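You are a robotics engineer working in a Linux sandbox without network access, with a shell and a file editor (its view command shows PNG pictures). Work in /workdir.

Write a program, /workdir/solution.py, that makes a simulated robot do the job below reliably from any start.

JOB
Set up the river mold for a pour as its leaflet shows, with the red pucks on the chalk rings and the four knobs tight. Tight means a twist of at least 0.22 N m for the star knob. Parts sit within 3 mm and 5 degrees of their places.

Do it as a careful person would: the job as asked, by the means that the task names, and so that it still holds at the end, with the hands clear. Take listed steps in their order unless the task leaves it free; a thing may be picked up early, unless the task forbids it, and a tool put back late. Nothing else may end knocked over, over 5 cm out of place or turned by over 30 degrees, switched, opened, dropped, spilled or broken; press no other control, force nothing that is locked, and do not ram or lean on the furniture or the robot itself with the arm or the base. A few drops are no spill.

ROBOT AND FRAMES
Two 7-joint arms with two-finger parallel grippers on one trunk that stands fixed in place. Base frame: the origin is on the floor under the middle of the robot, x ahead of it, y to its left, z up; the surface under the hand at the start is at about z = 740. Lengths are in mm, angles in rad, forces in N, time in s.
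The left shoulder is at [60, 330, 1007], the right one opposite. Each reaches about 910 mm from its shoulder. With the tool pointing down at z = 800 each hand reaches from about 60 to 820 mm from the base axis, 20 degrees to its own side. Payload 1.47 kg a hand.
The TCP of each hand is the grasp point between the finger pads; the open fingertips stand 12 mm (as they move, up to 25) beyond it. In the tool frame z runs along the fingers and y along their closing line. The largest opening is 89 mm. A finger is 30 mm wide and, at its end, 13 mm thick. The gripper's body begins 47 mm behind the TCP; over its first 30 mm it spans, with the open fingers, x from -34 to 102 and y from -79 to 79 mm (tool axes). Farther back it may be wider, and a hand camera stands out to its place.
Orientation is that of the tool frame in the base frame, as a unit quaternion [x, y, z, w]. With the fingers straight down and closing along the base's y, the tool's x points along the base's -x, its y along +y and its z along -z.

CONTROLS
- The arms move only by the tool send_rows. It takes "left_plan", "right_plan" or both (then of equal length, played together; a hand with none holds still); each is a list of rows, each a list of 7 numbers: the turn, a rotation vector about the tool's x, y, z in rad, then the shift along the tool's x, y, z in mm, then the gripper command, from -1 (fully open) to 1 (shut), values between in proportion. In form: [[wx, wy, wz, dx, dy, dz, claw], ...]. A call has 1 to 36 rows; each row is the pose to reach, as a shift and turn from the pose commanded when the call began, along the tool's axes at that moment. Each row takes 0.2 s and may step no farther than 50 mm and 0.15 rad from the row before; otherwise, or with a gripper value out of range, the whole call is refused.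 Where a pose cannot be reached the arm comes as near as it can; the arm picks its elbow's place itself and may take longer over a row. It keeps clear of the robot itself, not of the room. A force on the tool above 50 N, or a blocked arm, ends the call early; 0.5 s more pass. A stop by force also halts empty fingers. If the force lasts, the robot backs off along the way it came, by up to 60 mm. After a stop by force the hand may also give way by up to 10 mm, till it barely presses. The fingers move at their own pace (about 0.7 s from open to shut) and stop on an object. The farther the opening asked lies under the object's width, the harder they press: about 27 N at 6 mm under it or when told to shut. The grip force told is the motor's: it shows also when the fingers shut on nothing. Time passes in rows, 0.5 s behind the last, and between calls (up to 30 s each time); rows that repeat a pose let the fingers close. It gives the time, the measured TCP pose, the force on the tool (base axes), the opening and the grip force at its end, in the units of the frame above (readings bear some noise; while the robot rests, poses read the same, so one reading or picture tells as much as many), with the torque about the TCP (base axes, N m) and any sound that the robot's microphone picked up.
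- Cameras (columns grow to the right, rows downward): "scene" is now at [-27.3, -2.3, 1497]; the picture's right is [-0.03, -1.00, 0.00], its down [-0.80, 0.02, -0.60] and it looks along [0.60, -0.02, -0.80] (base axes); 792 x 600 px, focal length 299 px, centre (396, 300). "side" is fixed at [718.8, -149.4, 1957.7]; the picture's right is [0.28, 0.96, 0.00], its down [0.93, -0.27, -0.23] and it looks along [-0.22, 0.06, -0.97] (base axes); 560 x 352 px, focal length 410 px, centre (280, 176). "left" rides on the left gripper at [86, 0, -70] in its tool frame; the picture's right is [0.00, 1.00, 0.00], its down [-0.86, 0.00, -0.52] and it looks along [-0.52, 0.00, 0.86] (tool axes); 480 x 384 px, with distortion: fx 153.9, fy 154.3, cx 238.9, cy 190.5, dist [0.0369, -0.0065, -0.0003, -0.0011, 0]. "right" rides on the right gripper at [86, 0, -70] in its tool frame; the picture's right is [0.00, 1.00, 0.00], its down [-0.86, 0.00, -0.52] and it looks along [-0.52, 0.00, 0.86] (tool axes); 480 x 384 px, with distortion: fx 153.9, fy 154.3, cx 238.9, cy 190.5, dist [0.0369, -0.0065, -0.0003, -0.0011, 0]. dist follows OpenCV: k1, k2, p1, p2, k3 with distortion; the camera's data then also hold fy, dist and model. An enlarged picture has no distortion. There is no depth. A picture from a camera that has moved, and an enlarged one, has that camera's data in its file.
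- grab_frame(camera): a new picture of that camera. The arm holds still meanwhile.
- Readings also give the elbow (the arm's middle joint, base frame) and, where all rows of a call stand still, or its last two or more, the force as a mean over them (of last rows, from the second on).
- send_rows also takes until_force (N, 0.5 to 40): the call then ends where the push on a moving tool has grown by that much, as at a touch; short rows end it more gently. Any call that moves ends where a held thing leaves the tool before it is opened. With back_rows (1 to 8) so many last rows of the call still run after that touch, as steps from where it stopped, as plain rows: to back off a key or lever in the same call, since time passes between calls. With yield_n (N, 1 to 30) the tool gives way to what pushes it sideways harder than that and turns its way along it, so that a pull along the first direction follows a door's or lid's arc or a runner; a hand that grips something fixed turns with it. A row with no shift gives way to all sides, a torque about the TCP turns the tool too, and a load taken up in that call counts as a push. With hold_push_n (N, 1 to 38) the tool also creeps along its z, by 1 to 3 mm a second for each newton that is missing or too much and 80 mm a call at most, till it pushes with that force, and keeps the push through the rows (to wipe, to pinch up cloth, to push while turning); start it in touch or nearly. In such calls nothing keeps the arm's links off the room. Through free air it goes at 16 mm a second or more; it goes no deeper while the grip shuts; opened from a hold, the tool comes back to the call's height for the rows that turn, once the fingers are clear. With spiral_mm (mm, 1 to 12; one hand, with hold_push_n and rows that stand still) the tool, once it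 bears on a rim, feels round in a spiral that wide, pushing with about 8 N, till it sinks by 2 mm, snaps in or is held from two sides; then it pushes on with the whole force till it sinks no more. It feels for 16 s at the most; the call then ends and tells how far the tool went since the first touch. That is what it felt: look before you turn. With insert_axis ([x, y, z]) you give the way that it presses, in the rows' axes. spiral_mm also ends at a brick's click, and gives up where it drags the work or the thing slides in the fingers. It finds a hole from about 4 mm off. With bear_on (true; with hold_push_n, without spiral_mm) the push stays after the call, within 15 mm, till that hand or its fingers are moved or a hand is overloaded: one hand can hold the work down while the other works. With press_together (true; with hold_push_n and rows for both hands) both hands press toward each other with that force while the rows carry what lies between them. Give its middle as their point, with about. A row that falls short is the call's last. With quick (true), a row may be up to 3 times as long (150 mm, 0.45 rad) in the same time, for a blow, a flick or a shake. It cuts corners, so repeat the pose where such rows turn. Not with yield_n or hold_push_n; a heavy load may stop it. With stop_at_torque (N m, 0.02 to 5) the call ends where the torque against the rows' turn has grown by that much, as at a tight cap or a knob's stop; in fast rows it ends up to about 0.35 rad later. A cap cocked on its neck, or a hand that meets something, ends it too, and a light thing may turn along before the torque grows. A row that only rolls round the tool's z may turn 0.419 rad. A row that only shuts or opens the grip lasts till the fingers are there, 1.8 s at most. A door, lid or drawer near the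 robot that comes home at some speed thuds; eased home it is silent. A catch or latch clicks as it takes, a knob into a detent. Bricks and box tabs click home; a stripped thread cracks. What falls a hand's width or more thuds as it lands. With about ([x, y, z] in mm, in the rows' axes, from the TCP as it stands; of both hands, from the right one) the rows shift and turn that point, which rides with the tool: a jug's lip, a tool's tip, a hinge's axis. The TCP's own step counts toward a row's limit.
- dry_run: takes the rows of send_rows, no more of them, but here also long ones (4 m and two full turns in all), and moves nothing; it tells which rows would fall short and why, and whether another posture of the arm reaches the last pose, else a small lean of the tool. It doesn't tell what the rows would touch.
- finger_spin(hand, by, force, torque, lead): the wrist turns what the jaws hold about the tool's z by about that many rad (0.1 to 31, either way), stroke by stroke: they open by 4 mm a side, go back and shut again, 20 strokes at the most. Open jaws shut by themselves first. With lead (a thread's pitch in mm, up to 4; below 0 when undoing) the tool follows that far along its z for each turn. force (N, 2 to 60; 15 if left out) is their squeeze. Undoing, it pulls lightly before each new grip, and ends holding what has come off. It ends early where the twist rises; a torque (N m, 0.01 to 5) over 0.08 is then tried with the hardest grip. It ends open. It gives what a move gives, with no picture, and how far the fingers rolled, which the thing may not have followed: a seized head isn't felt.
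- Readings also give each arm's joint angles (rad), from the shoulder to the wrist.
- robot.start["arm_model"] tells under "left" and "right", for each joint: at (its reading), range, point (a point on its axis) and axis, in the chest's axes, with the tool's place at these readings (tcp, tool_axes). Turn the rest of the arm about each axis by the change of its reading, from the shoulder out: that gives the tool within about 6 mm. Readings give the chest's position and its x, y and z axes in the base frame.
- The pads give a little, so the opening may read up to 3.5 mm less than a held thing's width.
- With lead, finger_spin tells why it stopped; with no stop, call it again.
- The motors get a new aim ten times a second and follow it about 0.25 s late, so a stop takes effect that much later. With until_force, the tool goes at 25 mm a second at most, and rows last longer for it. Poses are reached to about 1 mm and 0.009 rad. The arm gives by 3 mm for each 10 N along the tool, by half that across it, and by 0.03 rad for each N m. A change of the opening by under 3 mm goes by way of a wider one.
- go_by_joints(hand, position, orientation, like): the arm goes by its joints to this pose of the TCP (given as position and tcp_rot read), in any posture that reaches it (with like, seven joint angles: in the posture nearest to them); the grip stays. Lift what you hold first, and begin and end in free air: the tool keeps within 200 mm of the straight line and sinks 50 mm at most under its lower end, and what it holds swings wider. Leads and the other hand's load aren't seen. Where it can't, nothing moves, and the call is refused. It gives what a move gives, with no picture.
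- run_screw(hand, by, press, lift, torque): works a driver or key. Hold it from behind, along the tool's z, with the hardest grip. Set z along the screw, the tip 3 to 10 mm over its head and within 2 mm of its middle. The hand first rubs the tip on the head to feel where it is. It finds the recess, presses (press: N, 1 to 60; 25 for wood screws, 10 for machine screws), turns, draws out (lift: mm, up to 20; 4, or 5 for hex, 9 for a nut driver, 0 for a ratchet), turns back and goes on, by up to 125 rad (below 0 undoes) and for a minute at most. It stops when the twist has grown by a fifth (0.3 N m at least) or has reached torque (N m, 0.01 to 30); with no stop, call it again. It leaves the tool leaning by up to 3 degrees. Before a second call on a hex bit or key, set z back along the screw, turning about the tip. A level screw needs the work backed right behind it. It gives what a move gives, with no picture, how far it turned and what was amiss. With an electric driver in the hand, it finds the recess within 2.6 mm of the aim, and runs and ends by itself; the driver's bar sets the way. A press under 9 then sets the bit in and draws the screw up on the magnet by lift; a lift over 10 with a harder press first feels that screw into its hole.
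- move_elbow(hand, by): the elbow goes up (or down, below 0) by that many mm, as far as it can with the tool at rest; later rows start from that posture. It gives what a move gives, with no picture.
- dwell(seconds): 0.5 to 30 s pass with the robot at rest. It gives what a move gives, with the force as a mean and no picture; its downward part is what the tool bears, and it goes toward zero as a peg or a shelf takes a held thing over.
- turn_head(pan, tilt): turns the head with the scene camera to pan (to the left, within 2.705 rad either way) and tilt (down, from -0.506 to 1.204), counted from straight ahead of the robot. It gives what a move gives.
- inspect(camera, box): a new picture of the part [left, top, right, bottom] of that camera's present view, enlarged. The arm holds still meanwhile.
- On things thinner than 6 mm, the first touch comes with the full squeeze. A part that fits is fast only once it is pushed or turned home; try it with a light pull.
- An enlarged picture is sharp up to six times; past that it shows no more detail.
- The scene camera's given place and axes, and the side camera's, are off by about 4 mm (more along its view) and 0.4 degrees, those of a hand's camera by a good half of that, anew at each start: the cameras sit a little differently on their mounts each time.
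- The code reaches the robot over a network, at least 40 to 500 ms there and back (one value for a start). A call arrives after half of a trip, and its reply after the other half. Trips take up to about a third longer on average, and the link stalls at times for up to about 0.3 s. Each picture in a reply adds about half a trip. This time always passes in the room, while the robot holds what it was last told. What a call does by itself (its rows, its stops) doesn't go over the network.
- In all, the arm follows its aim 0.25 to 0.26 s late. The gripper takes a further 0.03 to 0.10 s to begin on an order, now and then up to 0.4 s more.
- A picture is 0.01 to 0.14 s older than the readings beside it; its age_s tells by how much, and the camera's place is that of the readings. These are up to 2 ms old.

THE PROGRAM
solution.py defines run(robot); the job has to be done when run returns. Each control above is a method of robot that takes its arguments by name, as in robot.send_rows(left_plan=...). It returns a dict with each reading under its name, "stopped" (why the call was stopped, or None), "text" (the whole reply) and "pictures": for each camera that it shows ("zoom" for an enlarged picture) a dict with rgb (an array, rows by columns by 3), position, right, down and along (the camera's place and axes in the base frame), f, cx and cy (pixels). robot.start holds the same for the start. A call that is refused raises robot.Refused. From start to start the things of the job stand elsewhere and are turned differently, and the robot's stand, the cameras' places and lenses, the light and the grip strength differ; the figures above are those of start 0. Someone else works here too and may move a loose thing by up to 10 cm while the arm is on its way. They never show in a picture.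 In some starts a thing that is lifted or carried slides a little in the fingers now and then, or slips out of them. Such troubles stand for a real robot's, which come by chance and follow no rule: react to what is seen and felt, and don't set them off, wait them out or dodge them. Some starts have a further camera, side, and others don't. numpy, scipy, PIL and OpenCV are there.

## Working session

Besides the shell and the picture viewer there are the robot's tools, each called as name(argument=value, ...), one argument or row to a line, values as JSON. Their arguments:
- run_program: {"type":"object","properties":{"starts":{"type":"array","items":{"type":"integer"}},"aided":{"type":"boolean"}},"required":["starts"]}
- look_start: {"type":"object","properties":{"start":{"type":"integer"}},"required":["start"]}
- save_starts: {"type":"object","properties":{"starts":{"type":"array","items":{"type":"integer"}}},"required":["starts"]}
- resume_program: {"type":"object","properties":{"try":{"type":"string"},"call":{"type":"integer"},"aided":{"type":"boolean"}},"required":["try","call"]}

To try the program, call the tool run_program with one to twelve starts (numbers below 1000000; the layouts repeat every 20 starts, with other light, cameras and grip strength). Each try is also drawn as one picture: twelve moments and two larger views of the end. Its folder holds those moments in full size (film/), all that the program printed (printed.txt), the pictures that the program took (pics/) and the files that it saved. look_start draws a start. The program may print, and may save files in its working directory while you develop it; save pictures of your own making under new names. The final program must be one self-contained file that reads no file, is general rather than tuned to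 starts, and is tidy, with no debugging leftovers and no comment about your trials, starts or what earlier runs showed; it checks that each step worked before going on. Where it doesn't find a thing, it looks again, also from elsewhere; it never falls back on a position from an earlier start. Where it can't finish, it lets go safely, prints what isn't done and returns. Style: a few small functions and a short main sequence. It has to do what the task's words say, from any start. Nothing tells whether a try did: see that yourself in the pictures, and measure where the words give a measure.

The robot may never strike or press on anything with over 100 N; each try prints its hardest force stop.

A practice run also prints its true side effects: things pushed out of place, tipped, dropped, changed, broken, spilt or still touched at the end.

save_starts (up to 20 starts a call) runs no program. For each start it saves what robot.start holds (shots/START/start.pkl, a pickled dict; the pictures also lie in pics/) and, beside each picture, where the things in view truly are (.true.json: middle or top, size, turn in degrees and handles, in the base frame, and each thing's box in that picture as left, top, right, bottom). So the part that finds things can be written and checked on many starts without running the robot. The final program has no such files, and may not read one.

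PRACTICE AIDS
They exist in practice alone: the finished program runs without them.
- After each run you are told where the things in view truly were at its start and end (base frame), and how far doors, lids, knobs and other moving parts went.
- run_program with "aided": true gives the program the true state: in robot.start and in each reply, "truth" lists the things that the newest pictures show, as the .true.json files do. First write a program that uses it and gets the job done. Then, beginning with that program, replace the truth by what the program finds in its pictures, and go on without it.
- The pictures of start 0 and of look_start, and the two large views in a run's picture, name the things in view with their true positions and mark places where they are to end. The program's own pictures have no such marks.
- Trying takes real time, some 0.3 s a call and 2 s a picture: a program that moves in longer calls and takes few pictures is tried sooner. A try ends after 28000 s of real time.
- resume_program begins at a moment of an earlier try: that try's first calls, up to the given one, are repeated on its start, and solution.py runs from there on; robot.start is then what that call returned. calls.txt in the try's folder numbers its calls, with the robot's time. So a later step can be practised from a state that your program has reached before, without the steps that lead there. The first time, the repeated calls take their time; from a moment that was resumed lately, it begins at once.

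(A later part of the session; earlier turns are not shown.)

```bash
cd /workdir && cat src/c_arm.py src/d_bench.py
```

```text
# ---------------------------------------------------------------- the robot

class Trouble(Exception):
    """A step did not work."""


HAND_CAMERA = pose((85.6, 0, -70), (0, -0.5440, 0)) @ flat(yaw=PI / 2)
UPPER_ARM, FOREARM, WRIST_SIDE, WRIST_DROP = 297.7, 351.2, 76.0, 247.0
OPEN = 89.0


def tip_beyond(opening):
    """How far the fingertips stand beyond the TCP."""
    return np.interp(opening, (0, 18, 36, 53, 71, 89), (24.8, 25.2, 24.5, 23.2, 19.8, 12.5))


def hand_boxes(opening):
    """The gripper as pairs of corners in the tool frame; the camera comes last."""
    inner, tip = opening / 2, tip_beyond(opening)
    finger = [(15, 0, 13, 40, 0), (16, -2, 17, 52, 38), (16, 0, 32, 72, 50)]
    boxes = [((-x, side * (inner + y0), tip - z0), (x, side * (inner + y1), tip - z1))
             for x, y0, y1, z0, z1 in finger for side in (-1, 1)]
    return boxes + [((-7, -87, -95), (7, 87, -46)), ((-30, -50, -150), (30, 50, -49)),
                    ((-42, -42, -290), (42, 42, -100)), ((-68, -30, -160), (-30, 30, -78)),
                    ((50, -20, -130), (104, 20, -54))]


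@functools.lru_cache(maxsize=64)
def hand_points(opening):
    """Points on the gripper's underside and on its edges."""
    points = []
    for index, (low, high) in enumerate(hand_boxes(opening)):
        pitch = 4 if index < 2 else 8
        x, y = np.meshgrid(*[np.linspace(a, b, int(abs(b - a) / pitch) + 2) for a, b in zip(low[:2], high[:2])])
        points.append(np.c_[x.ravel(), y.ravel(), np.full(x.size, high[2])])
        points += [[(a, b, z) for a in (low[0], high[0]) for b in np.linspace(low[1], high[1], 3)]
                   for z in np.arange(low[2], high[2], 20)]
    return np.vstack(points)


def pointing_down(position, yaw):
    """The tool pose with the fingers straight down and the hand camera toward the yaw."""
    return flat(*position, yaw) @ pose(turn=(PI, 0, 0))


def backed(tool, by):
    """The tool drawn back by that much: unless it is level, as steeply upward as the fingers let it."""
    way = UP - tool[2, 1] * tool[:3, 1] if tool[2, 2] < -0.3 else -tool[:3, 2]
    return pose(by * way / norm(way)) @ tool


class Camera:
    def __init__(self, robot, name):
        self.robot, self.name = robot, name
        self.lens = robot.start["pictures"][name]
        self.mount, self.white = np.eye(4), np.full(3, 210.0)

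    def shoot(self, frame, points):
        """An enlarged picture that holds the points, with the camera at about that frame."""
        size = np.array(self.lens["rgb"].shape[1::-1])
        local = carry_points(inverse(frame), points)
        rays = np.clip(local[:, :2] / np.maximum(local[:, 2:], 1), -1.7, 1.7)
        rays *= 1 + self.lens.get("dist", [0])[0] * np.minimum(norm(rays), 1.2)[:, None] ** 2
        pixels = np.clip(rays * self.lens["f"] + (self.lens["cx"], self.lens["cy"]), 0, size)
        low, high = pixels.min(axis=0), pixels.max(axis=0)
        half = np.maximum((high - low) / 2, size / 12)
        middle = np.clip((low + high) / 2, half, size - half)
        reply = self.robot.inspect(camera=self.name, box=[int(v) for v in (*(middle - half), *(middle + half))])
        DBG.pic(self.name, reply)  #DBG
        return Picture(reply["pictures"]["zoom"], self.mount, self.white)


class Arm:
    def __init__(self, robot, side):
        self.robot, self.side = robot, side
        self.sign = 1 if side == "left" else -1
        self.shoulder = np.array([60.0, 330.0 * self.sign, 1007.0])
        self.camera = Camera(robot, side)
        self.opening, self.parked, self.task = OPEN, False, None
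        self.read(robot.start)

    def read(self, reply):
        DBG.reply(self, reply)  #DBG
        self.pose = pose(reply[self.side + "_position"], Rotation.from_quat(reply[self.side + "_tcp_rot"]).as_rotvec())
        self.width = reply[self.side + "_width"]
        self.force = np.array(reply.get(self.side + "_mean force", reply[self.side + "_wrist_force"]))
        self.elbow = np.array(reply[self.side + "_elbow"])
        self.stopped, self.text = reply["stopped"], reply["text"]

    def rows(self, steps, **options):
        claw = float(np.clip(1 - 2 * self.opening / OPEN, -1, 1))
        plan = [[*map(float, step[3:]), *map(float, step[:3]), claw] for step in steps]
        self.read(self.robot.send_rows(**{self.side + "_plan": plan}, **options))

    def move(self, target, pace=25.0, **options):
        """Goes straight to the target; tells whether it got there without a stop."""
        step = offset(self.pose, target)
        count = min(int(max(norm(step[:3]) / pace, norm(step[3:]) / 0.1)) + 1, 36)
        self.rows([step * (i + 1) / count for i in range(count)], **options)
        return not self.stopped

    def open_to(self, opening):
        self.opening = opening
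        self.rows([np.zeros(6)])

    def posture(self, target, slack=10.0):
        """The joint angles, with the elbow on top, that reach the target; None if it is out of reach."""
        axis = target[:3, 2]
        toward = target[:3, 3] - WRIST_DROP * axis - self.shoulder
        azimuth = math.atan2(toward[1], toward[0])
        radial = np.array([math.cos(azimuth), math.sin(azimuth), 0])
        ahead = radial - (radial @ axis) * axis
        wrist = toward - WRIST_SIDE * ahead / norm(ahead)
        span = norm(wrist)
        roll = math.atan2(target[:3, 1] @ ahead, target[:3, 0] @ ahead)
        if not 200 < span < UPPER_ARM + FOREARM - slack or abs(roll) > PI - 0.2:
            return None
        lift = math.acos((UPPER_ARM ** 2 + span ** 2 - FOREARM ** 2) / (2 * UPPER_ARM * span))
        bend = math.acos((span ** 2 - UPPER_ARM ** 2 - FOREARM ** 2) / (2 * UPPER_ARM * FOREARM))
        shoulder, elbow = math.atan2(wrist @ radial, wrist[2]) - lift - 0.177, bend + 0.4
        return np.array([-self.sign * azimuth, shoulder, 0, elbow, 0,
                         PI - shoulder - elbow - math.asin(axis @ radial), self.sign * roll])

    def drawn_in(self, target):
        """The target, moved toward the shoulder and turned as far as it takes to reach it."""
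        inward = (self.shoulder - target[:3, 3]) * (1, 1, 0)
        for distance, turn in itertools.product(range(0, 400, 3), (0, 0.1, -0.1, 0.25)):
            nearer = pose(inward / norm(inward) * distance) @ target @ flat(yaw=turn)
            if self.posture(nearer, 8) is not None:
                return nearer
        import traceback; DBG.say('OUT OF REACH', self.side, repr(target.tolist()), repr(self.pose.tolist()), traceback.format_stack())  #DBG
        raise Trouble("a place is out of reach")

    def between(self, start, end, share):
        """A pose on the arc round the shoulder from start to end."""
        ends = []
        for frame in (start, end):
            x, y, z = frame[:3, 3] - self.shoulder
            local = flat(yaw=-math.atan2(y, x)) @ frame
            tilt = Rotation.align_vectors([local[:3, 2]], [-UP])[0].as_rotvec()
            ends.append(np.array([math.atan2(y, x), math.hypot(x, y), z, yaw_of(pose(turn=-tilt) @ local), *tilt]))
        azimuth, radius, z, yaw, *tilt = ends[0] + share * (ends[1] - ends[0])
        return flat(*self.shoulder, azimuth) @ pose((radius, 0, z), tilt) @ pointing_down((0, 0, 0), yaw)

    def swing(self, target):
        """Goes to the target by the joints, in legs, from and to free air."""
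        start, self.parked = self.pose, False
        legs = int(norm(target[:3, 3] - start[:3, 3]) / 450) + 1
        for leg in range(legs):
            goal = self.drawn_in(self.between(start, target, (leg + 1) / legs))
            try:
                self.read(self.robot.go_by_joints(hand=self.side, position=goal[:3, 3].tolist(),
                                                  orientation=Rotation.from_matrix(goal[:3, :3]).as_quat().tolist(),
                                                  like=self.posture(goal, 0).tolist()))
            except self.robot.Refused:
                DBG.say('REFUSED swing', self.pose[:3, 3], self.pose[:3, 2], goal[:3, 3], goal[:3, 2], self.posture(goal, 0))  #DBG
                if self.move(self.drawn_in(self.between(start, target, (leg + 0.5) / legs))):
                    self.move(goal)
            if self.stopped:
                return False
        return True

    def look(self, points):
        picture = self.camera.shoot(self.pose @ HAND_CAMERA, points)
        self.pose = picture.given @ inverse(HAND_CAMERA)
        picture.arm_solids = self.solids()
        return picture

    def solids(self):
        """What the arm hides from a camera."""
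        wrist = carry_points(self.pose, (0, 0, -WRIST_DROP))
        forearm = pose(self.elbow, Rotation.align_vectors([wrist - self.elbow], [UP])[0].as_rotvec())
        return [box(self.pose, *corners) for corners in hand_boxes(self.width)] + [
            box(forearm, (-55, -55, -50), (55, 55, norm(wrist - self.elbow) + 30))]


# ---------------------------------------------------------------- the bench

WORK_AREA = ((250, 900), (-780, 620))
STUDS = [(x, y) for y in (75, -75) for x in (90, -90)]
SAFE_Z = TABLE + 123
SURE = 0.6


class Part:
    def __init__(self, shape, frame):
        self.shape, self.frame, self.is_seated = shape, frame, False

    def corners(self, margin=0.0):
        return self.shape.corners(self.frame, margin)


class Bench:
    """What is known of the mold and of the parts, and the ways to look at them."""

    def __init__(self, robot):
        self.robot = robot
        self.arms = [Arm(robot, "left"), Arm(robot, "right")]
        self.head, self.head_frame = Camera(robot, "scene"), None
        self.plate, self.studs, self.leaflet, self.parts = None, [], None, []
        self.last_seen, self.setbacks = {}, collections.Counter()

    @property
    def mold(self):
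        return self.plate.frame

    def things(self, but=None):
        return [thing for thing in (self.plate, *self.studs, *self.parts) if thing is not but]

    def solids(self, but=None):
        return [thing.shape.solid(thing.frame) for thing in self.things(but)]

    def clearance(self, points, but=None):
        """How far the points keep from the things on the table and from the leaning leaflet."""
        low, high = points.min(axis=0) - ROOMY, points.max(axis=0) + ROOMY
        near = [t for t in self.things(but)
                if norm(np.clip(t.frame[:3, 3], low, high) - t.frame[:3, 3]) < math.hypot(*t.shape.half, t.shape.height)]
        return min([t.shape.clearance(t.frame, points) for t in near] + [self.leaflet_clearance(points)])

    def leaflet_clearance(self, points):
        if self.leaflet is None:
            return ROOMY
        along, behind, above = carry_points(inverse(self.leaflet), points).T
        return min(ROOMY, np.maximum(np.abs(along) - 215, 0.5 * above - 0.87 * (behind + 22)).min())

    def aloft(self, tool, load=()):
        """The tool's pose straight above, where the hand and its load (points in its frame) clear everything."""
        points = np.vstack([[(x, 0, 25) for x in (-15, 15)], *load])
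        return raised(tool, max(0, SAFE_Z - carry_points(tool, points)[:, 2].min()))

    def way_is_clear(self, arm, start, end, load=()):
        points = np.vstack([hand_points(60), *load])
        return all(self.leaflet_clearance(carry_points(arm.drawn_in(arm.between(start, end, share)), points)) > 15
                   for share in np.linspace(0.1, 0.9, 9))

    def rise(self, arm, load=()):
        """Lifts the hand till it and its load are clear of everything; tells whether nothing stopped it."""
        top = self.aloft(arm.pose, load)
        height = top[2, 3] - arm.pose[2, 3]
        if height < 3:
            return True
        if arm.posture(top, 8) is None and height > 50 and not arm.move(raised(arm.pose, 45)):
            return False
        return arm.move(arm.drawn_in(top))

    def park(self, *arms):
        for arm in arms or self.arms:
            if not arm.parked and not arm.task:
                self.rise(arm)
                arm.parked = arm.swing(pointing_down((250, 560 * arm.sign, 1000), 0))

    def head_view(self, points):
        picture = self.head.shoot(self.head_frame, points)
        picture.frame, picture.arm_solids = self.head_frame, [solid for arm in self.arms for solid in arm.solids()]
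        return picture

    def look_around(self, site, radius):
        """Pictures of a site on the table from two sides with a hand camera, and with the head."""
        points = [(site[0] + x, site[1] + y, TABLE + 20) for x, y in circle(radius, count=8)]
        arm, other = sorted(self.arms, key=lambda arm: norm(arm.shoulder[:2] - site[:2]))
        self.park(other)
        self.rise(arm)
        pictures = []
        for turn in (PI / 2, -PI / 2):
            x, y = site[:2] - arm.shoulder[:2]
            arm.swing(pointing_down((*site[:2], TABLE + 240), math.atan2(y, x) + turn))
            pictures.append(arm.look(points))
        self.park(arm)
        return pictures + [self.head_view(points)]

    def survey_views(self):
        self.park()
        (x0, x1), (y0, y1) = WORK_AREA
        return [self.head_view(list(itertools.product((x0, x1), (y - 30, y + (y1 - y0) / 3 + 30), (TABLE, TABLE + 45))))
                for y in np.linspace(y0, y1, 4)[:-1]]

    def find_plate(self):
        """Finds the base plate with the head, turning it further if need be."""
        for pan in (-0.1, 0.2, -0.4):
            self.robot.turn_head(pan=pan, tilt=0.93)
            self.head_frame = Picture(self.robot.grab_frame(camera="scene")["pictures"]["scene"]).given
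            pictures = self.survey_views()
            guesses = candidates(PLATE, pictures, ((330, 720), (-400, 300)), TABLE + PLATE.height)[:2]
            fits = [fit(PLATE, guess @ flat(yaw=yaw), (3, 3, 3, 0.005, 0.005, 0.02), pictures)
                    for guess in guesses for yaw in (0, PI)]
            frame, share = max(fits, key=lambda entry: entry[1], default=(None, 0))
            if share > SURE:
                self.plate = Part(PLATE, flat(*frame[:2, 3], TABLE + PLATE.height, yaw_of(frame)))
                return
        raise Trouble("the base plate is not to be seen")

    def plate_views(self, arm):
        """The hand camera's given pose and the plate as seen from it, with the wrist turned four ways."""
        views = []
        toward = self.mold[:3, 3] - arm.shoulder
        for turn in (2.4, 0.8, -0.8, -2.4):
            yaw = math.atan2(toward[1], toward[0]) + turn
            arm.swing(pointing_down(self.mold[:3, 3] + (0, 0, 150), yaw))
            picture = arm.look(self.plate.corners(15))
            frame, share = fit(PLATE, self.mold, (5, 5, 4, 0.006, 0.006, 0.015), [picture])
            frame, share = fit(PLATE, frame, (1.5, 1.5, 1.5, 0.005, 0.005, 0.005), [picture])
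            DBG.fit('cal', PLATE, frame, share, [picture], arm.solids())  #DBG
            if share > SURE:
                views.append((picture.given, inverse(picture.frame) @ frame))
                white = np.median(top_colours(PLATE, frame, [picture]), axis=0) * arm.camera.white
        if len(views) < 3:
            raise Trouble(f"the {arm.side} hand camera does not show the base plate")
        arm.camera.white = white
        self.park(arm)
        return views

    def calibrate(self):
        """Works out where the plate truly is and how the cameras sit on their mounts."""
        views = [self.plate_views(arm) for arm in self.arms]
        reading, mounting = np.repeat([0.5, 0.0015], 3), np.repeat([2.0, 0.0035], 3)

        def misses(x):
            mold = self.mold @ flat(x[0], x[1], 0, x[2])
            return np.concatenate([offset(nudged(given, mount), mold @ inverse(seen)) / reading
                                   for mount, own in zip((x[3:9], x[9:]), views) for given, seen in own]
                                  + [x[3:9] / mounting, x[9:] / mounting])

        x = least_squares(misses, np.zeros(15), x_scale=np.r_[1, 1, 0.003, mounting, mounting]).x
        DBG.say('calibration', x * np.r_[1, 1, 1000, 1, 1, 1, 1000, 1000, 1000, 1, 1, 1, 1000, 1000, 1000], misses(x).reshape(-1, 6).std(0))  #DBG
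        self.plate.frame = self.mold @ flat(x[0], x[1], 0, x[2])
        for arm, mount in zip(self.arms, (x[3:9], x[9:])):
            arm.camera.mount = nudged(np.eye(4), mount)
        self.studs = [Part(shape, self.mold @ flat(x, y, shape.height)) for x, y in STUDS for shape in (STUD, NUT)]
        picture = self.head_view(self.plate.corners(25))
        for spread in ((6, 6, 5, 0.008, 0.008, 0.012), (2, 2, 4, 0.01, 0.01, 0.005)):
            frame, share = fit(PLATE, self.mold, spread, [picture], self.solids(self.plate))
            picture.frame = self.head_frame = self.mold @ inverse(frame) @ picture.frame
        DBG.fit('head', PLATE, self.mold, share, [picture], self.solids(self.plate))  #DBG
        DBG.say('mold', self.mold[:3, 3], yaw_of(self.mold), 'head', offset(picture.given, self.head_frame) * [1, 1, 1, 1000, 1000, 1000])  #DBG
        if share < SURE:
            raise Trouble("the head camera does not show the base plate")
        self.head.white = np.median(top_colours(PLATE, self.mold, [picture]), axis=0) * self.head.white

    def is_free(self, shape, frame, but=None, room=-3):
        """Whether a part could be there with that much room beside it."""
        points, outward = carry_points(frame, shape.skin[:, :3]), shape.skin[:, 3:] @ frame[:3, :3].T
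        sides = (points[:, 2] > points[:, 2].min() + 3) & (np.abs(outward[:, 2]) < 0.5)
        return all(self.clearance((points + by * outward)[sides], but) > 0 for by in np.arange(room, -4, -7))

    def search(self, shape, pictures, area):
        """The poses, best first, of parts of this shape that stand on the table and are not known yet."""
        solids, found, count = self.solids(), [], self.missing(shape)
        guesses = candidates(shape, pictures, area, TABLE + shape.height)
        guesses = (guess for guess in guesses if self.is_free(shape, guess))
        for guess in itertools.islice(guesses, count + 6):
            frame, share = settle(shape, guess, pictures, solids)
            if shape is LONG_WALL:
                side = max((frame, frame @ flat(yaw=PI)), key=lambda way: spot_contrast(shape, way, pictures, solids))
                frame, share = settle(shape, side, pictures, solids)
            found.append((likeness(shape, frame, share, pictures, solids), frame))
        DBG.say('search', shape.name, ' '.join(f'{q:.2f}({g[0,3]:.0f},{g[1,3]:.0f},{np.degrees(yaw_of(g)):.0f})' for q, g in sorted(found, key=lambda entry: -entry[0])[:count + 3]))  #DBG
        return [frame for sureness, frame in sorted(found, key=lambda entry: -entry[0]) if sureness > SURE]

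    def survey(self):
        """Looks over the table with the head: forgets the parts that have gone, and adds those that stand on it."""
        pictures = self.survey_views()
        if self.leaflet is None:
            x, y = self.mold[:2, 3]
            feet = candidates(LEAFLET_FOOT, pictures, ((x + 200, x + 420), (y - 250, y + 250)), TABLE)
            self.leaflet = next((foot @ flat(yaw=PI) for foot in feet if abs(yaw_of(foot) - PI / 2) < 0.4), None)
        for part in [part for part in self.parts if not (part.is_seated and part.shape in (BAR, KNOB))]:
            self.review(part, pictures)
        for shape in KIT:
            self.add_standing(shape, pictures, WORK_AREA)

    def review(self, part, pictures):
        """Notes it if the pictures show that a part has been moved, or that a long wall leans in its groove."""
        shape, solids = part.shape, self.solids(part)
        rim = carry_points(part.frame, np.c_[shape.rim.data, np.zeros(shape.rim.n)])
        if np.any([picture.sees(rim, solids) for picture in pictures], axis=0).mean() < 0.7:
            return
        leans = (0, 0.1, 0.19) if shape is LONG_WALL and part.is_seated else (0,)
        guesses = [part.frame @ pose((0, 0, -shape.height), (lean, 0, 0)) @ flat(z=shape.height) for lean in leans]
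        frame, share = max((settle(shape, guess, pictures, solids) for guess in guesses), key=lambda entry: entry[1])
        DBG.say('review', part.shape.name, 'seated' if part.is_seated else 'loose', round(share, 2), round(likeness(shape, frame, share, pictures, solids), 2), six(offset(part.frame, frame)))  #DBG
        if (likeness(shape, frame, share, pictures, solids) if part.is_seated else share) < 0.3:
            self.forget(part, part.frame)
        elif share > SURE and apart(frame, part.frame) > 2.5:
            part.frame, part.is_seated = frame, False

    def forget(self, part, frame):
        self.parts = [other for other in self.parts if other is not part]
        self.last_seen[part.shape] = frame[:2, 3]

    def loose(self, shape):
        return [part for part in self.parts if part.shape is shape and not part.is_seated]

    def missing(self, shape):
        return KIT[shape] - sum(part.shape is shape for part in self.parts)

    def add_standing(self, shape, pictures, area):
        for frame in self.search(shape, pictures, area) if self.missing(shape) else ():
            if self.missing(shape) and self.is_free(shape, frame):
                self.parts.append(Part(shape, frame))

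    def locate(self, shape, pictures, site, radius):
        """The likeliest pose of a part that lies near the site, and how sure that is."""
        solids, rated = self.solids(), []
        for score, guess in hunt(shape, pictures, self.things(), site, radius):
            for frame in (guess, shape.flipped(guess)):
                for play in (2.5, 1.0):
                    frame, share = fit(shape, frame, (play, play, play, *0.8 * play / shape.levers), pictures, solids)
                skin = carry_points(frame, np.vstack([shape.skin[:, :3], shape.points]))
                gap = min(self.clearance(skin), skin[:, 2].min() - TABLE)
                marks = spot_contrast(shape, frame, pictures, [*solids, shape.solid(frame)]) if shape in (SLAB, LEVEL) else 0
                share *= self.is_free(shape, frame)
                rated.append((share * (1 + min(marks, 0.3)) + 0.4 * score - 0.03 * max(0, abs(gap) - 3), share, frame))
                DBG.rated = rated  #DBG
        _, share, frame = max(rated, key=lambda entry: entry[0])
        return at_rest(shape, frame), share

    def add_fallen(self, shape, pictures, site):
        """Adds a part that lies near the site in any pose, if a closer look bears it out."""
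        frame, sureness = self.locate(shape, pictures, site, 220)
        DBG.fit('far', shape, frame, sureness, pictures, self.solids())  #DBG
        if sureness > 0.25:
            site = (frame @ shape.middle)[:2, 3]
            pictures = self.look_around(site, norm(shape.half) + 40)
            frame, sureness = self.locate(shape, pictures, site, 25)
            DBG.fit('near', shape, frame, sureness, pictures, self.solids())  #DBG
            DBG.say('hunted', shape.name, round(sureness, 2), round(max(r[0] for r in DBG.rated), 2), (frame @ shape.middle)[:3, 3], round(tilt_of(frame), 2), DBG.k)  #DBG
            if sureness > (0.3 if shape is KNOB else 0.5):
                self.parts.append(Part(shape, frame))

    def find(self, shape):
        """Looks with the hand cameras for parts that the head does not show: where one was last, then all over."""
        last = self.last_seen.get(shape, carry_points(self.mold, (160, 0, 0))[:2])
        sites = sorted(np.array(list(itertools.product((400, 660), (-560, -280, 0, 280, 500))), float), key=lambda site: norm(site - last))
        for site in [last, *sites]:
            if self.missing(shape):
                pictures = self.look_around(site, 220)
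                self.add_standing(shape, pictures, site[:, None] + (-220, 220))
            if self.missing(shape):
                self.add_fallen(shape, pictures, site)

    def take_stock(self):
        self.survey()
        for shape in KIT:
            self.find(shape)

    def register(self, arm, pictures):
        """Corrects the arm's pose, and that of its pictures, by where these show the base plate."""
        spread = (0.7, 0.7, 0.7, 0.002, 0.002, 0.002)
        frame, share = fit(PLATE, self.mold, spread, pictures, self.solids(self.plate))
        DBG.fit('reg', PLATE, frame, share, pictures, self.solids(self.plate))  #DBG
        if share > 0.4:
            correction = self.mold @ inverse(frame)
            arm.pose = correction @ arm.pose
            for picture in pictures:
                picture.frame = correction @ picture.frame
```

```bash
cd /workdir && cat src/e_1plan.py
```

```text
# ---------------------------------------------------------------- choosing a move

GROOVE, POCKET, WALL_TOP, THREAD = 6.0, 5.5, 38.0, 7.0
SLAB_GAP = 19.0
SLAB_WIDTHS = ((30, 46.7), (39, 46.6), (47, 46.4), (56, 46.4), (-36, 37), (-44, 35), (-52, 36.3))
LEANS = (0.25, 0.5, 0.75, 0.9)
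MEETING = (430, 0, TABLE + 205)


class Seat:
    """A place for a part. It is let go at the landing; the last entry mm of its way there are narrow."""

    def __init__(self, frame, entry=0.0, shift=(0, 0, 0), play=(3, 3, 5)):
        self.frame, self.entry, self.landing, self.play = frame, entry, frame @ pose(shift), np.array(play)

    def has(self, part, slack=1.0):
        """Whether the part is in this place."""
        shift = carry_points(inverse(self.frame), part.frame[:3, 3])
        turn = wrap(yaw_of(part.frame) - yaw_of(self.frame), part.shape.period) if part.shape.is_long else 0
        return norm(shift / self.play) < slack and max(abs(turn), tilt_of(part.frame)) < 0.06 * slack


def seats_for(bench, shape):
    """Where the leaflet shows the parts of this shape."""
    mold, sides = bench.mold, (1, -1)
    if shape is LONG_WALL:
        return [Seat(mold @ flat(66 * s, 0, WALL_TOP, s * PI / 2), GROOVE) for s in sides]
    if shape is SHORT_WALL:
        return [Seat(mold @ flat(0, 136 * s, WALL_TOP), shape.height) for s in sides]
    if shape is SLAB:
        return [Seat(mold @ flat(36.4 * s, 0, 22, s * PI / 2), WALL_TOP, (0, SLAB_GAP, 0), (2.8, 1.5, 6)) for s in sides]
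    if shape is PUCK:
        slabs = [nudged(seat.frame, sum((offset(seat.frame, part.frame) for part in bench.parts if part.shape is SLAB
                                         and seat.has(part, 3)), np.zeros(6)) * (0.5, 0.5, 0, 0, 0, 0.5))
                 for seat in seats_for(bench, SLAB)]
        return [Seat(slab @ flat(x, -8.3, 22), WALL_TOP - 22, play=(2, 2, 6)) for slab in slabs for x in (75, -75)]
    if shape is BAR:
        return [Seat(mold @ flat(0, 75 * s, 60), STUD.height - 44) for s in sides]
    if shape is KNOB:
        return [Seat(mold @ flat(x, y, 80), STUD.height - 60 - THREAD, (0, 0, THREAD), (5, 5, 5)) for x, y in STUDS]
    return [Seat(mold @ flat(-93, 0, shape.height - POCKET), POCKET - 2.5, (0, 0, 2.5))]


def empty_seats(bench, shape):
    seated = [part for part in bench.parts if part.shape is shape and part.is_seated]
    return [seat for seat in seats_for(bench, shape) if not any(seat.has(part, 5) for part in seated)]


class Hold:
    """A way to grip a part: the fingertips' pose in its frame, its width there, and how deep they reach."""

    def __init__(self, tips, width, depth, cost=0.0):
        self.tool, self.width, self.depth, self.cost = tips @ pose((0, 0, -tip_beyond(width))), width, depth, cost


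def top_hold(width, depth, x=0.0, y=0.0, yaw=0.0, lean=0.0, cost=0.0):
    tips = flat(x, y, -depth, yaw) @ pose((11 * math.sin(lean), 0, 15 * math.sin(lean)), (PI, 0, 0))
    return Hold(tips @ pose(turn=(0, lean, 0)), width, depth, cost + 8 * lean)


def holds_for(shape, lean=0.0):
    """Holds from the top. A lean is for far parts, and for the level, so that the knuckles pass the knobs."""
    def depth(upright):
        return min(shape.height - 3, 28) if lean else upright

    if shape in WALLS:
        return [top_hold(12, depth(deep), x, 0, yaw, lean, abs(x) / 12 + (24 - deep))
                for x, deep in ((0, 24), (15, 24), (-15, 24), (30, 24), (-30, 24), (0, 12)) for yaw in (0, PI)]
    if shape is SLAB:
        return [top_hold(width, depth(deep), x, width / 2 - 23.4, yaw, lean, abs(x) / 30 + (17 - deep) / 3)
                for x, width in SLAB_WIDTHS for yaw in (0, PI) for deep in (17, 12)]
    if shape is BAR:
        return [top_hold(26, depth(12.5), x, lean=lean, cost=abs(x) / 12) for x in (0, 20, -20, 40, -40)]
    if shape is KNOB:
        return [top_hold(35, depth(13), yaw=yaw, lean=lean) for yaw in np.arange(6) * PI / 15]
    if shape is PUCK:
        return [top_hold(26, depth(13), x, lean=lean, cost=abs(x) / 3) for x in (0, 4, -4)]
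    return [top_hold(26, 10.5, lean=lean or 0.43)]


def touches_for(part):
    """Holds that only bear on the part from straight above, to drag it."""
    shape = part.shape
    middle, points = (part.frame @ shape.middle)[:2, 3], carry_points(part.frame, shape.points)
    top = points[norm(points[:, :2] - middle) < 45, 2].max()
    tips = [pointing_down((*middle, top), yaw_of(part.frame) + turn) for turn in (PI / 2, -PI / 2)]
    return [Hold(inverse(part.frame) @ frame, 50 * shape.is_long, 0) for frame in tips]


def half_holds(shape, face):
    """Holds on a part's upper (face 1) or lower half (face -1) that leave the other half to the other hand."""
    if shape is SLAB:
        places = [(x, width / 2 - 23.4, yaw, width) for x, width in SLAB_WIDTHS for yaw in (0, PI)]
    else:
        places = [(0, 0, yaw, 26 + 9 * face * (shape is KNOB)) for yaw in np.arange(6) * PI / 15]
    depth = shape.height / 2 - 1
    return [Hold(shape.middle @ flat(x, y, face, yaw) @ pose(turn=(PI * (face > 0), 0, 0)), width, depth)
            for x, y, yaw, width in places]


def side_holds(shape):
    """Holds on a long part that lies on its side; they leave its middle to the other hand."""
    depth = min(2 * shape.half[1] - 3, 20)
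    return [Hold(shape.middle @ pose((x, side * (shape.half[1] - depth), 0), (side * PI / 2, 0, 0)) @ flat(yaw=yaw),
                 shape.height, depth) for x in (45, -45) for side in (1, -1) for yaw in (0, PI)]


def turning_holds(shape):
    """Holds on the middle of a round part, about which the hand turns it up."""
    leans = (-0.6, -0.3, 0, 0.3, 0.6, 0.9, 1.05)
    return [Hold(shape.middle @ flat(yaw=yaw) @ pose(turn=(PI, 0, 0)) @ pose(turn=(0, lean, 0)) @ pose((0, 0, past)),
                 holds_for(shape)[0].width, 22, (5 - past) / 2)
            for yaw in np.arange(0, shape.period or 0.1, 0.32) for lean in leans for past in (5, 3, 1.5, 0)]


def same_ways(shape, frame):
    """The poses in which the shape looks as it does in this one."""
    ways = [frame @ flat(yaw=yaw) for yaw in np.arange(0, 2 * PI - 0.01, shape.period or PI / 18)]
    return ways + [shape.flipped(way) for way in ways if shape in TWO_FACED and tilt_of(frame) > 1]


class Stance:
    """An arm's hold on a part at one place, with the opening at which the fingers pass and what it costs."""

    def __init__(self, bench, arm, part, frame, hold, plays):
        self.arm, self.frame, self.hold, self.cost = arm, frame, hold, math.inf
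        self.tool = frame @ hold.tool
        wrist = carry_points(self.tool, (0, 0, -WRIST_DROP))
        is_steep = self.tool[2, 2] < (-0.45 if hold.depth else -0.99) or self.tool[2, 3] > SAFE_Z + 50
        joints = arm.posture(raised(self.tool, 35), 9) if is_steep else None
        if joints is None or abs(joints[6]) > PI - 0.4 or norm(wrist[:2] - arm.shoulder[:2] * (1, -1)) < 250:
            return
        self.roll = joints[6]
        for play in plays:
            points = carry_points(self.tool, hand_points(hold.width + 2 * play))
            room = bench.clearance(points, part) if points[:, 2].min() > TABLE + 1.5 else 0
            cost = 4 * max(0, 5 - min(room, play)) ** 2 / 9 + max(0, 10 - room) / 10
            if room > 1 and cost < self.cost:
                self.cost, self.opening = cost, hold.width + 2 * play
        self.cost += 0.5 * (arm.posture(raised(self.tool, 60), 35) is None) + 5 * abs(self.tool[2, 1])


class Move:
    """Takes a part from one stance to another: at a seat, at a free spot, or by the other hand, which
    carries it to one of the onward spots."""

    def __init__(self, part, pick, place, seat, onward=()):
        self.part, self.pick, self.place, self.seat = part, pick, place, seat
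        self.arm, self.hold, self.in_hand, self.onward = pick.arm, pick.hold, None, onward
        facing = place.tool[0, 0] if part.shape not in (LONG_WALL, SLAB) else 1
        self.cost = pick.cost + place.cost + self.hold.cost + 0.25 * abs(pick.roll - place.roll) + 0.7 * (1 - facing)

    @property
    def rights_wall(self):
        """Whether the part is a wall that leans in its groove, and need not be lifted."""
        return self.part.shape in WALLS and self.seat and Seat(self.seat.frame, play=(1, 3, 0.7)).has(self.part, 5)

    @property
    def load(self):
        return self.part.shape.corners(inverse(self.hold.tool))


def stances(bench, arm, part, frame, hold, plays=(7, 5, 3)):
    """The arm's stances with this hold on a part in this pose."""
    found = [Stance(bench, arm, part, way, hold, plays) for way in same_ways(part.shape, frame)]
    return [stance for stance in found if stance.cost < math.inf]


def moves_to(bench, part, seats, holds):
    """The moves that take the part to one of the seats."""
    moves = []
    for arm, hold in itertools.product(bench.arms, holds):
        picks = stances(bench, arm, part, part.frame, hold)
        for seat in seats if picks else ():
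            for place in stances(bench, arm, part, seat.landing, hold, (2.6,)):
                moves += [Move(part, pick, place, seat) for pick in picks
                          if hold.depth or abs(wrap(yaw_of(pick.frame) - yaw_of(place.frame))) < 0.15]
    return moves


def free_spots(bench, part):
    """Places in and around the mold where the part can stand for a while with room about it."""
    shape, spots = part.shape, []
    if shape in WALLS:
        spots += [(0, y, 0, yaw) for y in ((0,) if shape is LONG_WALL else (-50, 0, 50)) for yaw in (PI / 2, -PI / 2)]
    spots += [(x, y * side, -PLATE.height, yaw) for x in (-70, 0, 70) for y in (225, 290) for side in (1, -1)
              for yaw in ((0, PI / 2, PI) if shape.is_long else (0,))]
    for x, y, z, yaw in spots:
        frame = bench.mold @ flat(x, y, z + shape.height, yaw)
        if bench.is_free(shape, frame, part, 18):
            yield Seat(frame)


def spots_beside(bench, part):
    """Places nearby to which the part can be dragged."""
    for angle in np.arange(8) * PI / 4:
        for distance in (8, 16, 24, 32, 40):
            frame = flat(distance * math.cos(angle), distance * math.sin(angle)) @ part.frame
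            if not bench.is_free(part.shape, frame, part, 3 * (distance > 8)):
                break
            if distance in (24, 40) and frame[0, 3] > bench.mold[0, 3] - PLATE.half[0]:
                yield Seat(frame)


@contextlib.contextmanager
def supposing(part, frame):
    home, part.frame = part.frame, frame
    yield
    part.frame = home


def useful(part, spots, onward):
    """The spots, best first, from which there are onward moves for the part."""
    costs = {}
    for spot in list(spots):
        with supposing(part, spot.frame):
            costs[spot] = min((move.cost for move in onward()), default=math.inf)
    return sorted((spot for spot in costs if costs[spot] < math.inf), key=costs.get)


def offers(bench, part, spots):
    """Moves that hold out a part which lies on its side or its top, so that its top faces the other hand."""
    holds, angle = (half_holds(part.shape, -1), PI / 2) if is_overturned(part) else (side_holds(part.shape), PI / 4)
    for arm, hold in itertools.product(bench.arms, holds):
        frame = pose(MEETING, (-arm.sign * angle, 0, 0)) @ pointing_down((0, 0, 0), 0) @ inverse(hold.tool)
        for pick in stances(bench, arm, part, part.frame, hold) if tilt_of(frame) < angle + 0.1 else ():
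            yield Move(part, pick, Stance(bench, arm, part, frame, hold, (7,)), None, spots)


def takeovers(bench, offer):
    """The other hand's moves that take the offered part, clear of the giving hand's fingers."""
    shape, giver = offer.part.shape, offer.arm
    holds = half_holds(shape, 1) if giver.pose[2, 2] > -0.3 else holds_for(shape)
    for move in moves_to(bench, offer.part, offer.onward, holds):
        is_beside = abs(move.pick.tool[0, 3] - giver.pose[0, 3]) > 55
        is_across = abs(move.pick.tool[:3, 1] @ giver.pose[:3, 1]) < 0.12
        if move.arm is not giver and (is_beside or is_across):
            yield move


def has_toppled(part):
    return tilt_of(part.frame) > (0.7 if part.shape.is_long else 0.1)


def is_overturned(part):
    return tilt_of(part.frame) > 2.2


def can_be_dragged(bench, part):
    lies_low = part.corners()[:, 2].min() < bench.mold[2, 3] + 3 and (has_toppled(part) or part.shape not in WALLS)
    return lies_low and moves_to(bench, part, [Seat(part.frame)], touches_for(part))


def detours(bench, part):
    """Lists of moves, the plainest first, that bring the part to where a hand can take it to a seat."""
    shape, seats = part.shape, empty_seats(bench, part.shape)
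    spots = useful(part, free_spots(bench, part), lambda: moves_to(bench, part, seats, holds_for(shape)))

    def lifts(places):
        if not has_toppled(part):
            return moves_to(bench, part, places, holds_for(shape))
        if shape.is_long or is_overturned(part):
            return offers(bench, part, spots)
        return moves_to(bench, part, [Seat(spot.frame, shift=(0, 0, 6)) for spot in spots[:4]], turning_holds(shape))

    yield lifts(spots)
    beside = list(spots_beside(bench, part)) if can_be_dragged(bench, part) else []
    for spot in useful(part, beside, lambda: lifts(seats + spots[:2])):
        yield moves_to(bench, part, [spot], touches_for(part))
    for lean in LEANS:
        yield moves_to(bench, part, spots, holds_for(shape, lean))
    if tilt_of(part.frame) > 0.1:
        yield moves_to(bench, part, [spot for spot in beside if apart(spot.frame, part.frame) > 30], touches_for(part))


def vacant_seats(bench, part):
    """The part's empty seats in which no other loose part lies in the way."""
    others = [other for other in bench.parts if not other.is_seated and other is not part]
    body = part.shape.skin[:, :3] - 2 * part.shape.skin[:, 3:]
    return [seat for seat in empty_seats(bench, part.shape)
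            if all(other.shape.clearance(other.frame, carry_points(seat.landing, body)) > 0 for other in others)]


def direct_moves(bench, parts):
    """Lists of moves to the seats; a slab that lies in the mold already is drawn against its wall."""
    shape = parts[0].shape
    for part, seat in itertools.product(parts, empty_seats(bench, shape)):
        if shape is SLAB and Seat(seat.frame, play=(8, 26, 8)).has(part):
            yield moves_to(bench, part, [Seat(seat.frame, shift=(0, -2.5, 0))], touches_for(part))
    yield [move for part in parts if not has_toppled(part)
           for move in moves_to(bench, part, vacant_seats(bench, part), holds_for(shape))]


def first_move(bench, *lists):
    """The best move with a clear way, from the first list that has one; after setbacks, not always the same."""
    for moves in itertools.chain(*lists):
        for move in sorted(moves, key=lambda move: move.cost + bench.setbacks[move.part.shape] * random.random()):
            load = move.load
            if bench.way_is_clear(move.arm, bench.aloft(move.pick.tool, load), bench.aloft(move.place.tool, load), load):
                return move
    return None


def within_reach(bench, part):
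    return any(stances(bench, arm, part, part.frame, hold)
               for lean in (0, *LEANS) for hold in holds_for(part.shape, lean) for arm in bench.arms)


def choose_move(bench, shape):
    """The next move for a part of this shape or, if that would shut in another part, for that one."""
    parts = bench.loose(shape)
    if not parts:
        raise Trouble(f"a {shape.name} is not to be found")
    move = first_move(bench, direct_moves(bench, parts), *[detours(bench, part) for part in parts])
    if move is None:
        raise Trouble(f"no hand finds a way to bring a {shape.name} to its place")
    with supposing(move.part, move.place.frame):
        shut_in = [part for part in bench.parts if not part.is_seated and part is not move.part
                   and apart(part.frame, move.place.frame) < 320 and not within_reach(bench, part)]
    return first_move(bench, *[detours(bench, part) for part in shut_in if within_reach(bench, part)]) or move
```

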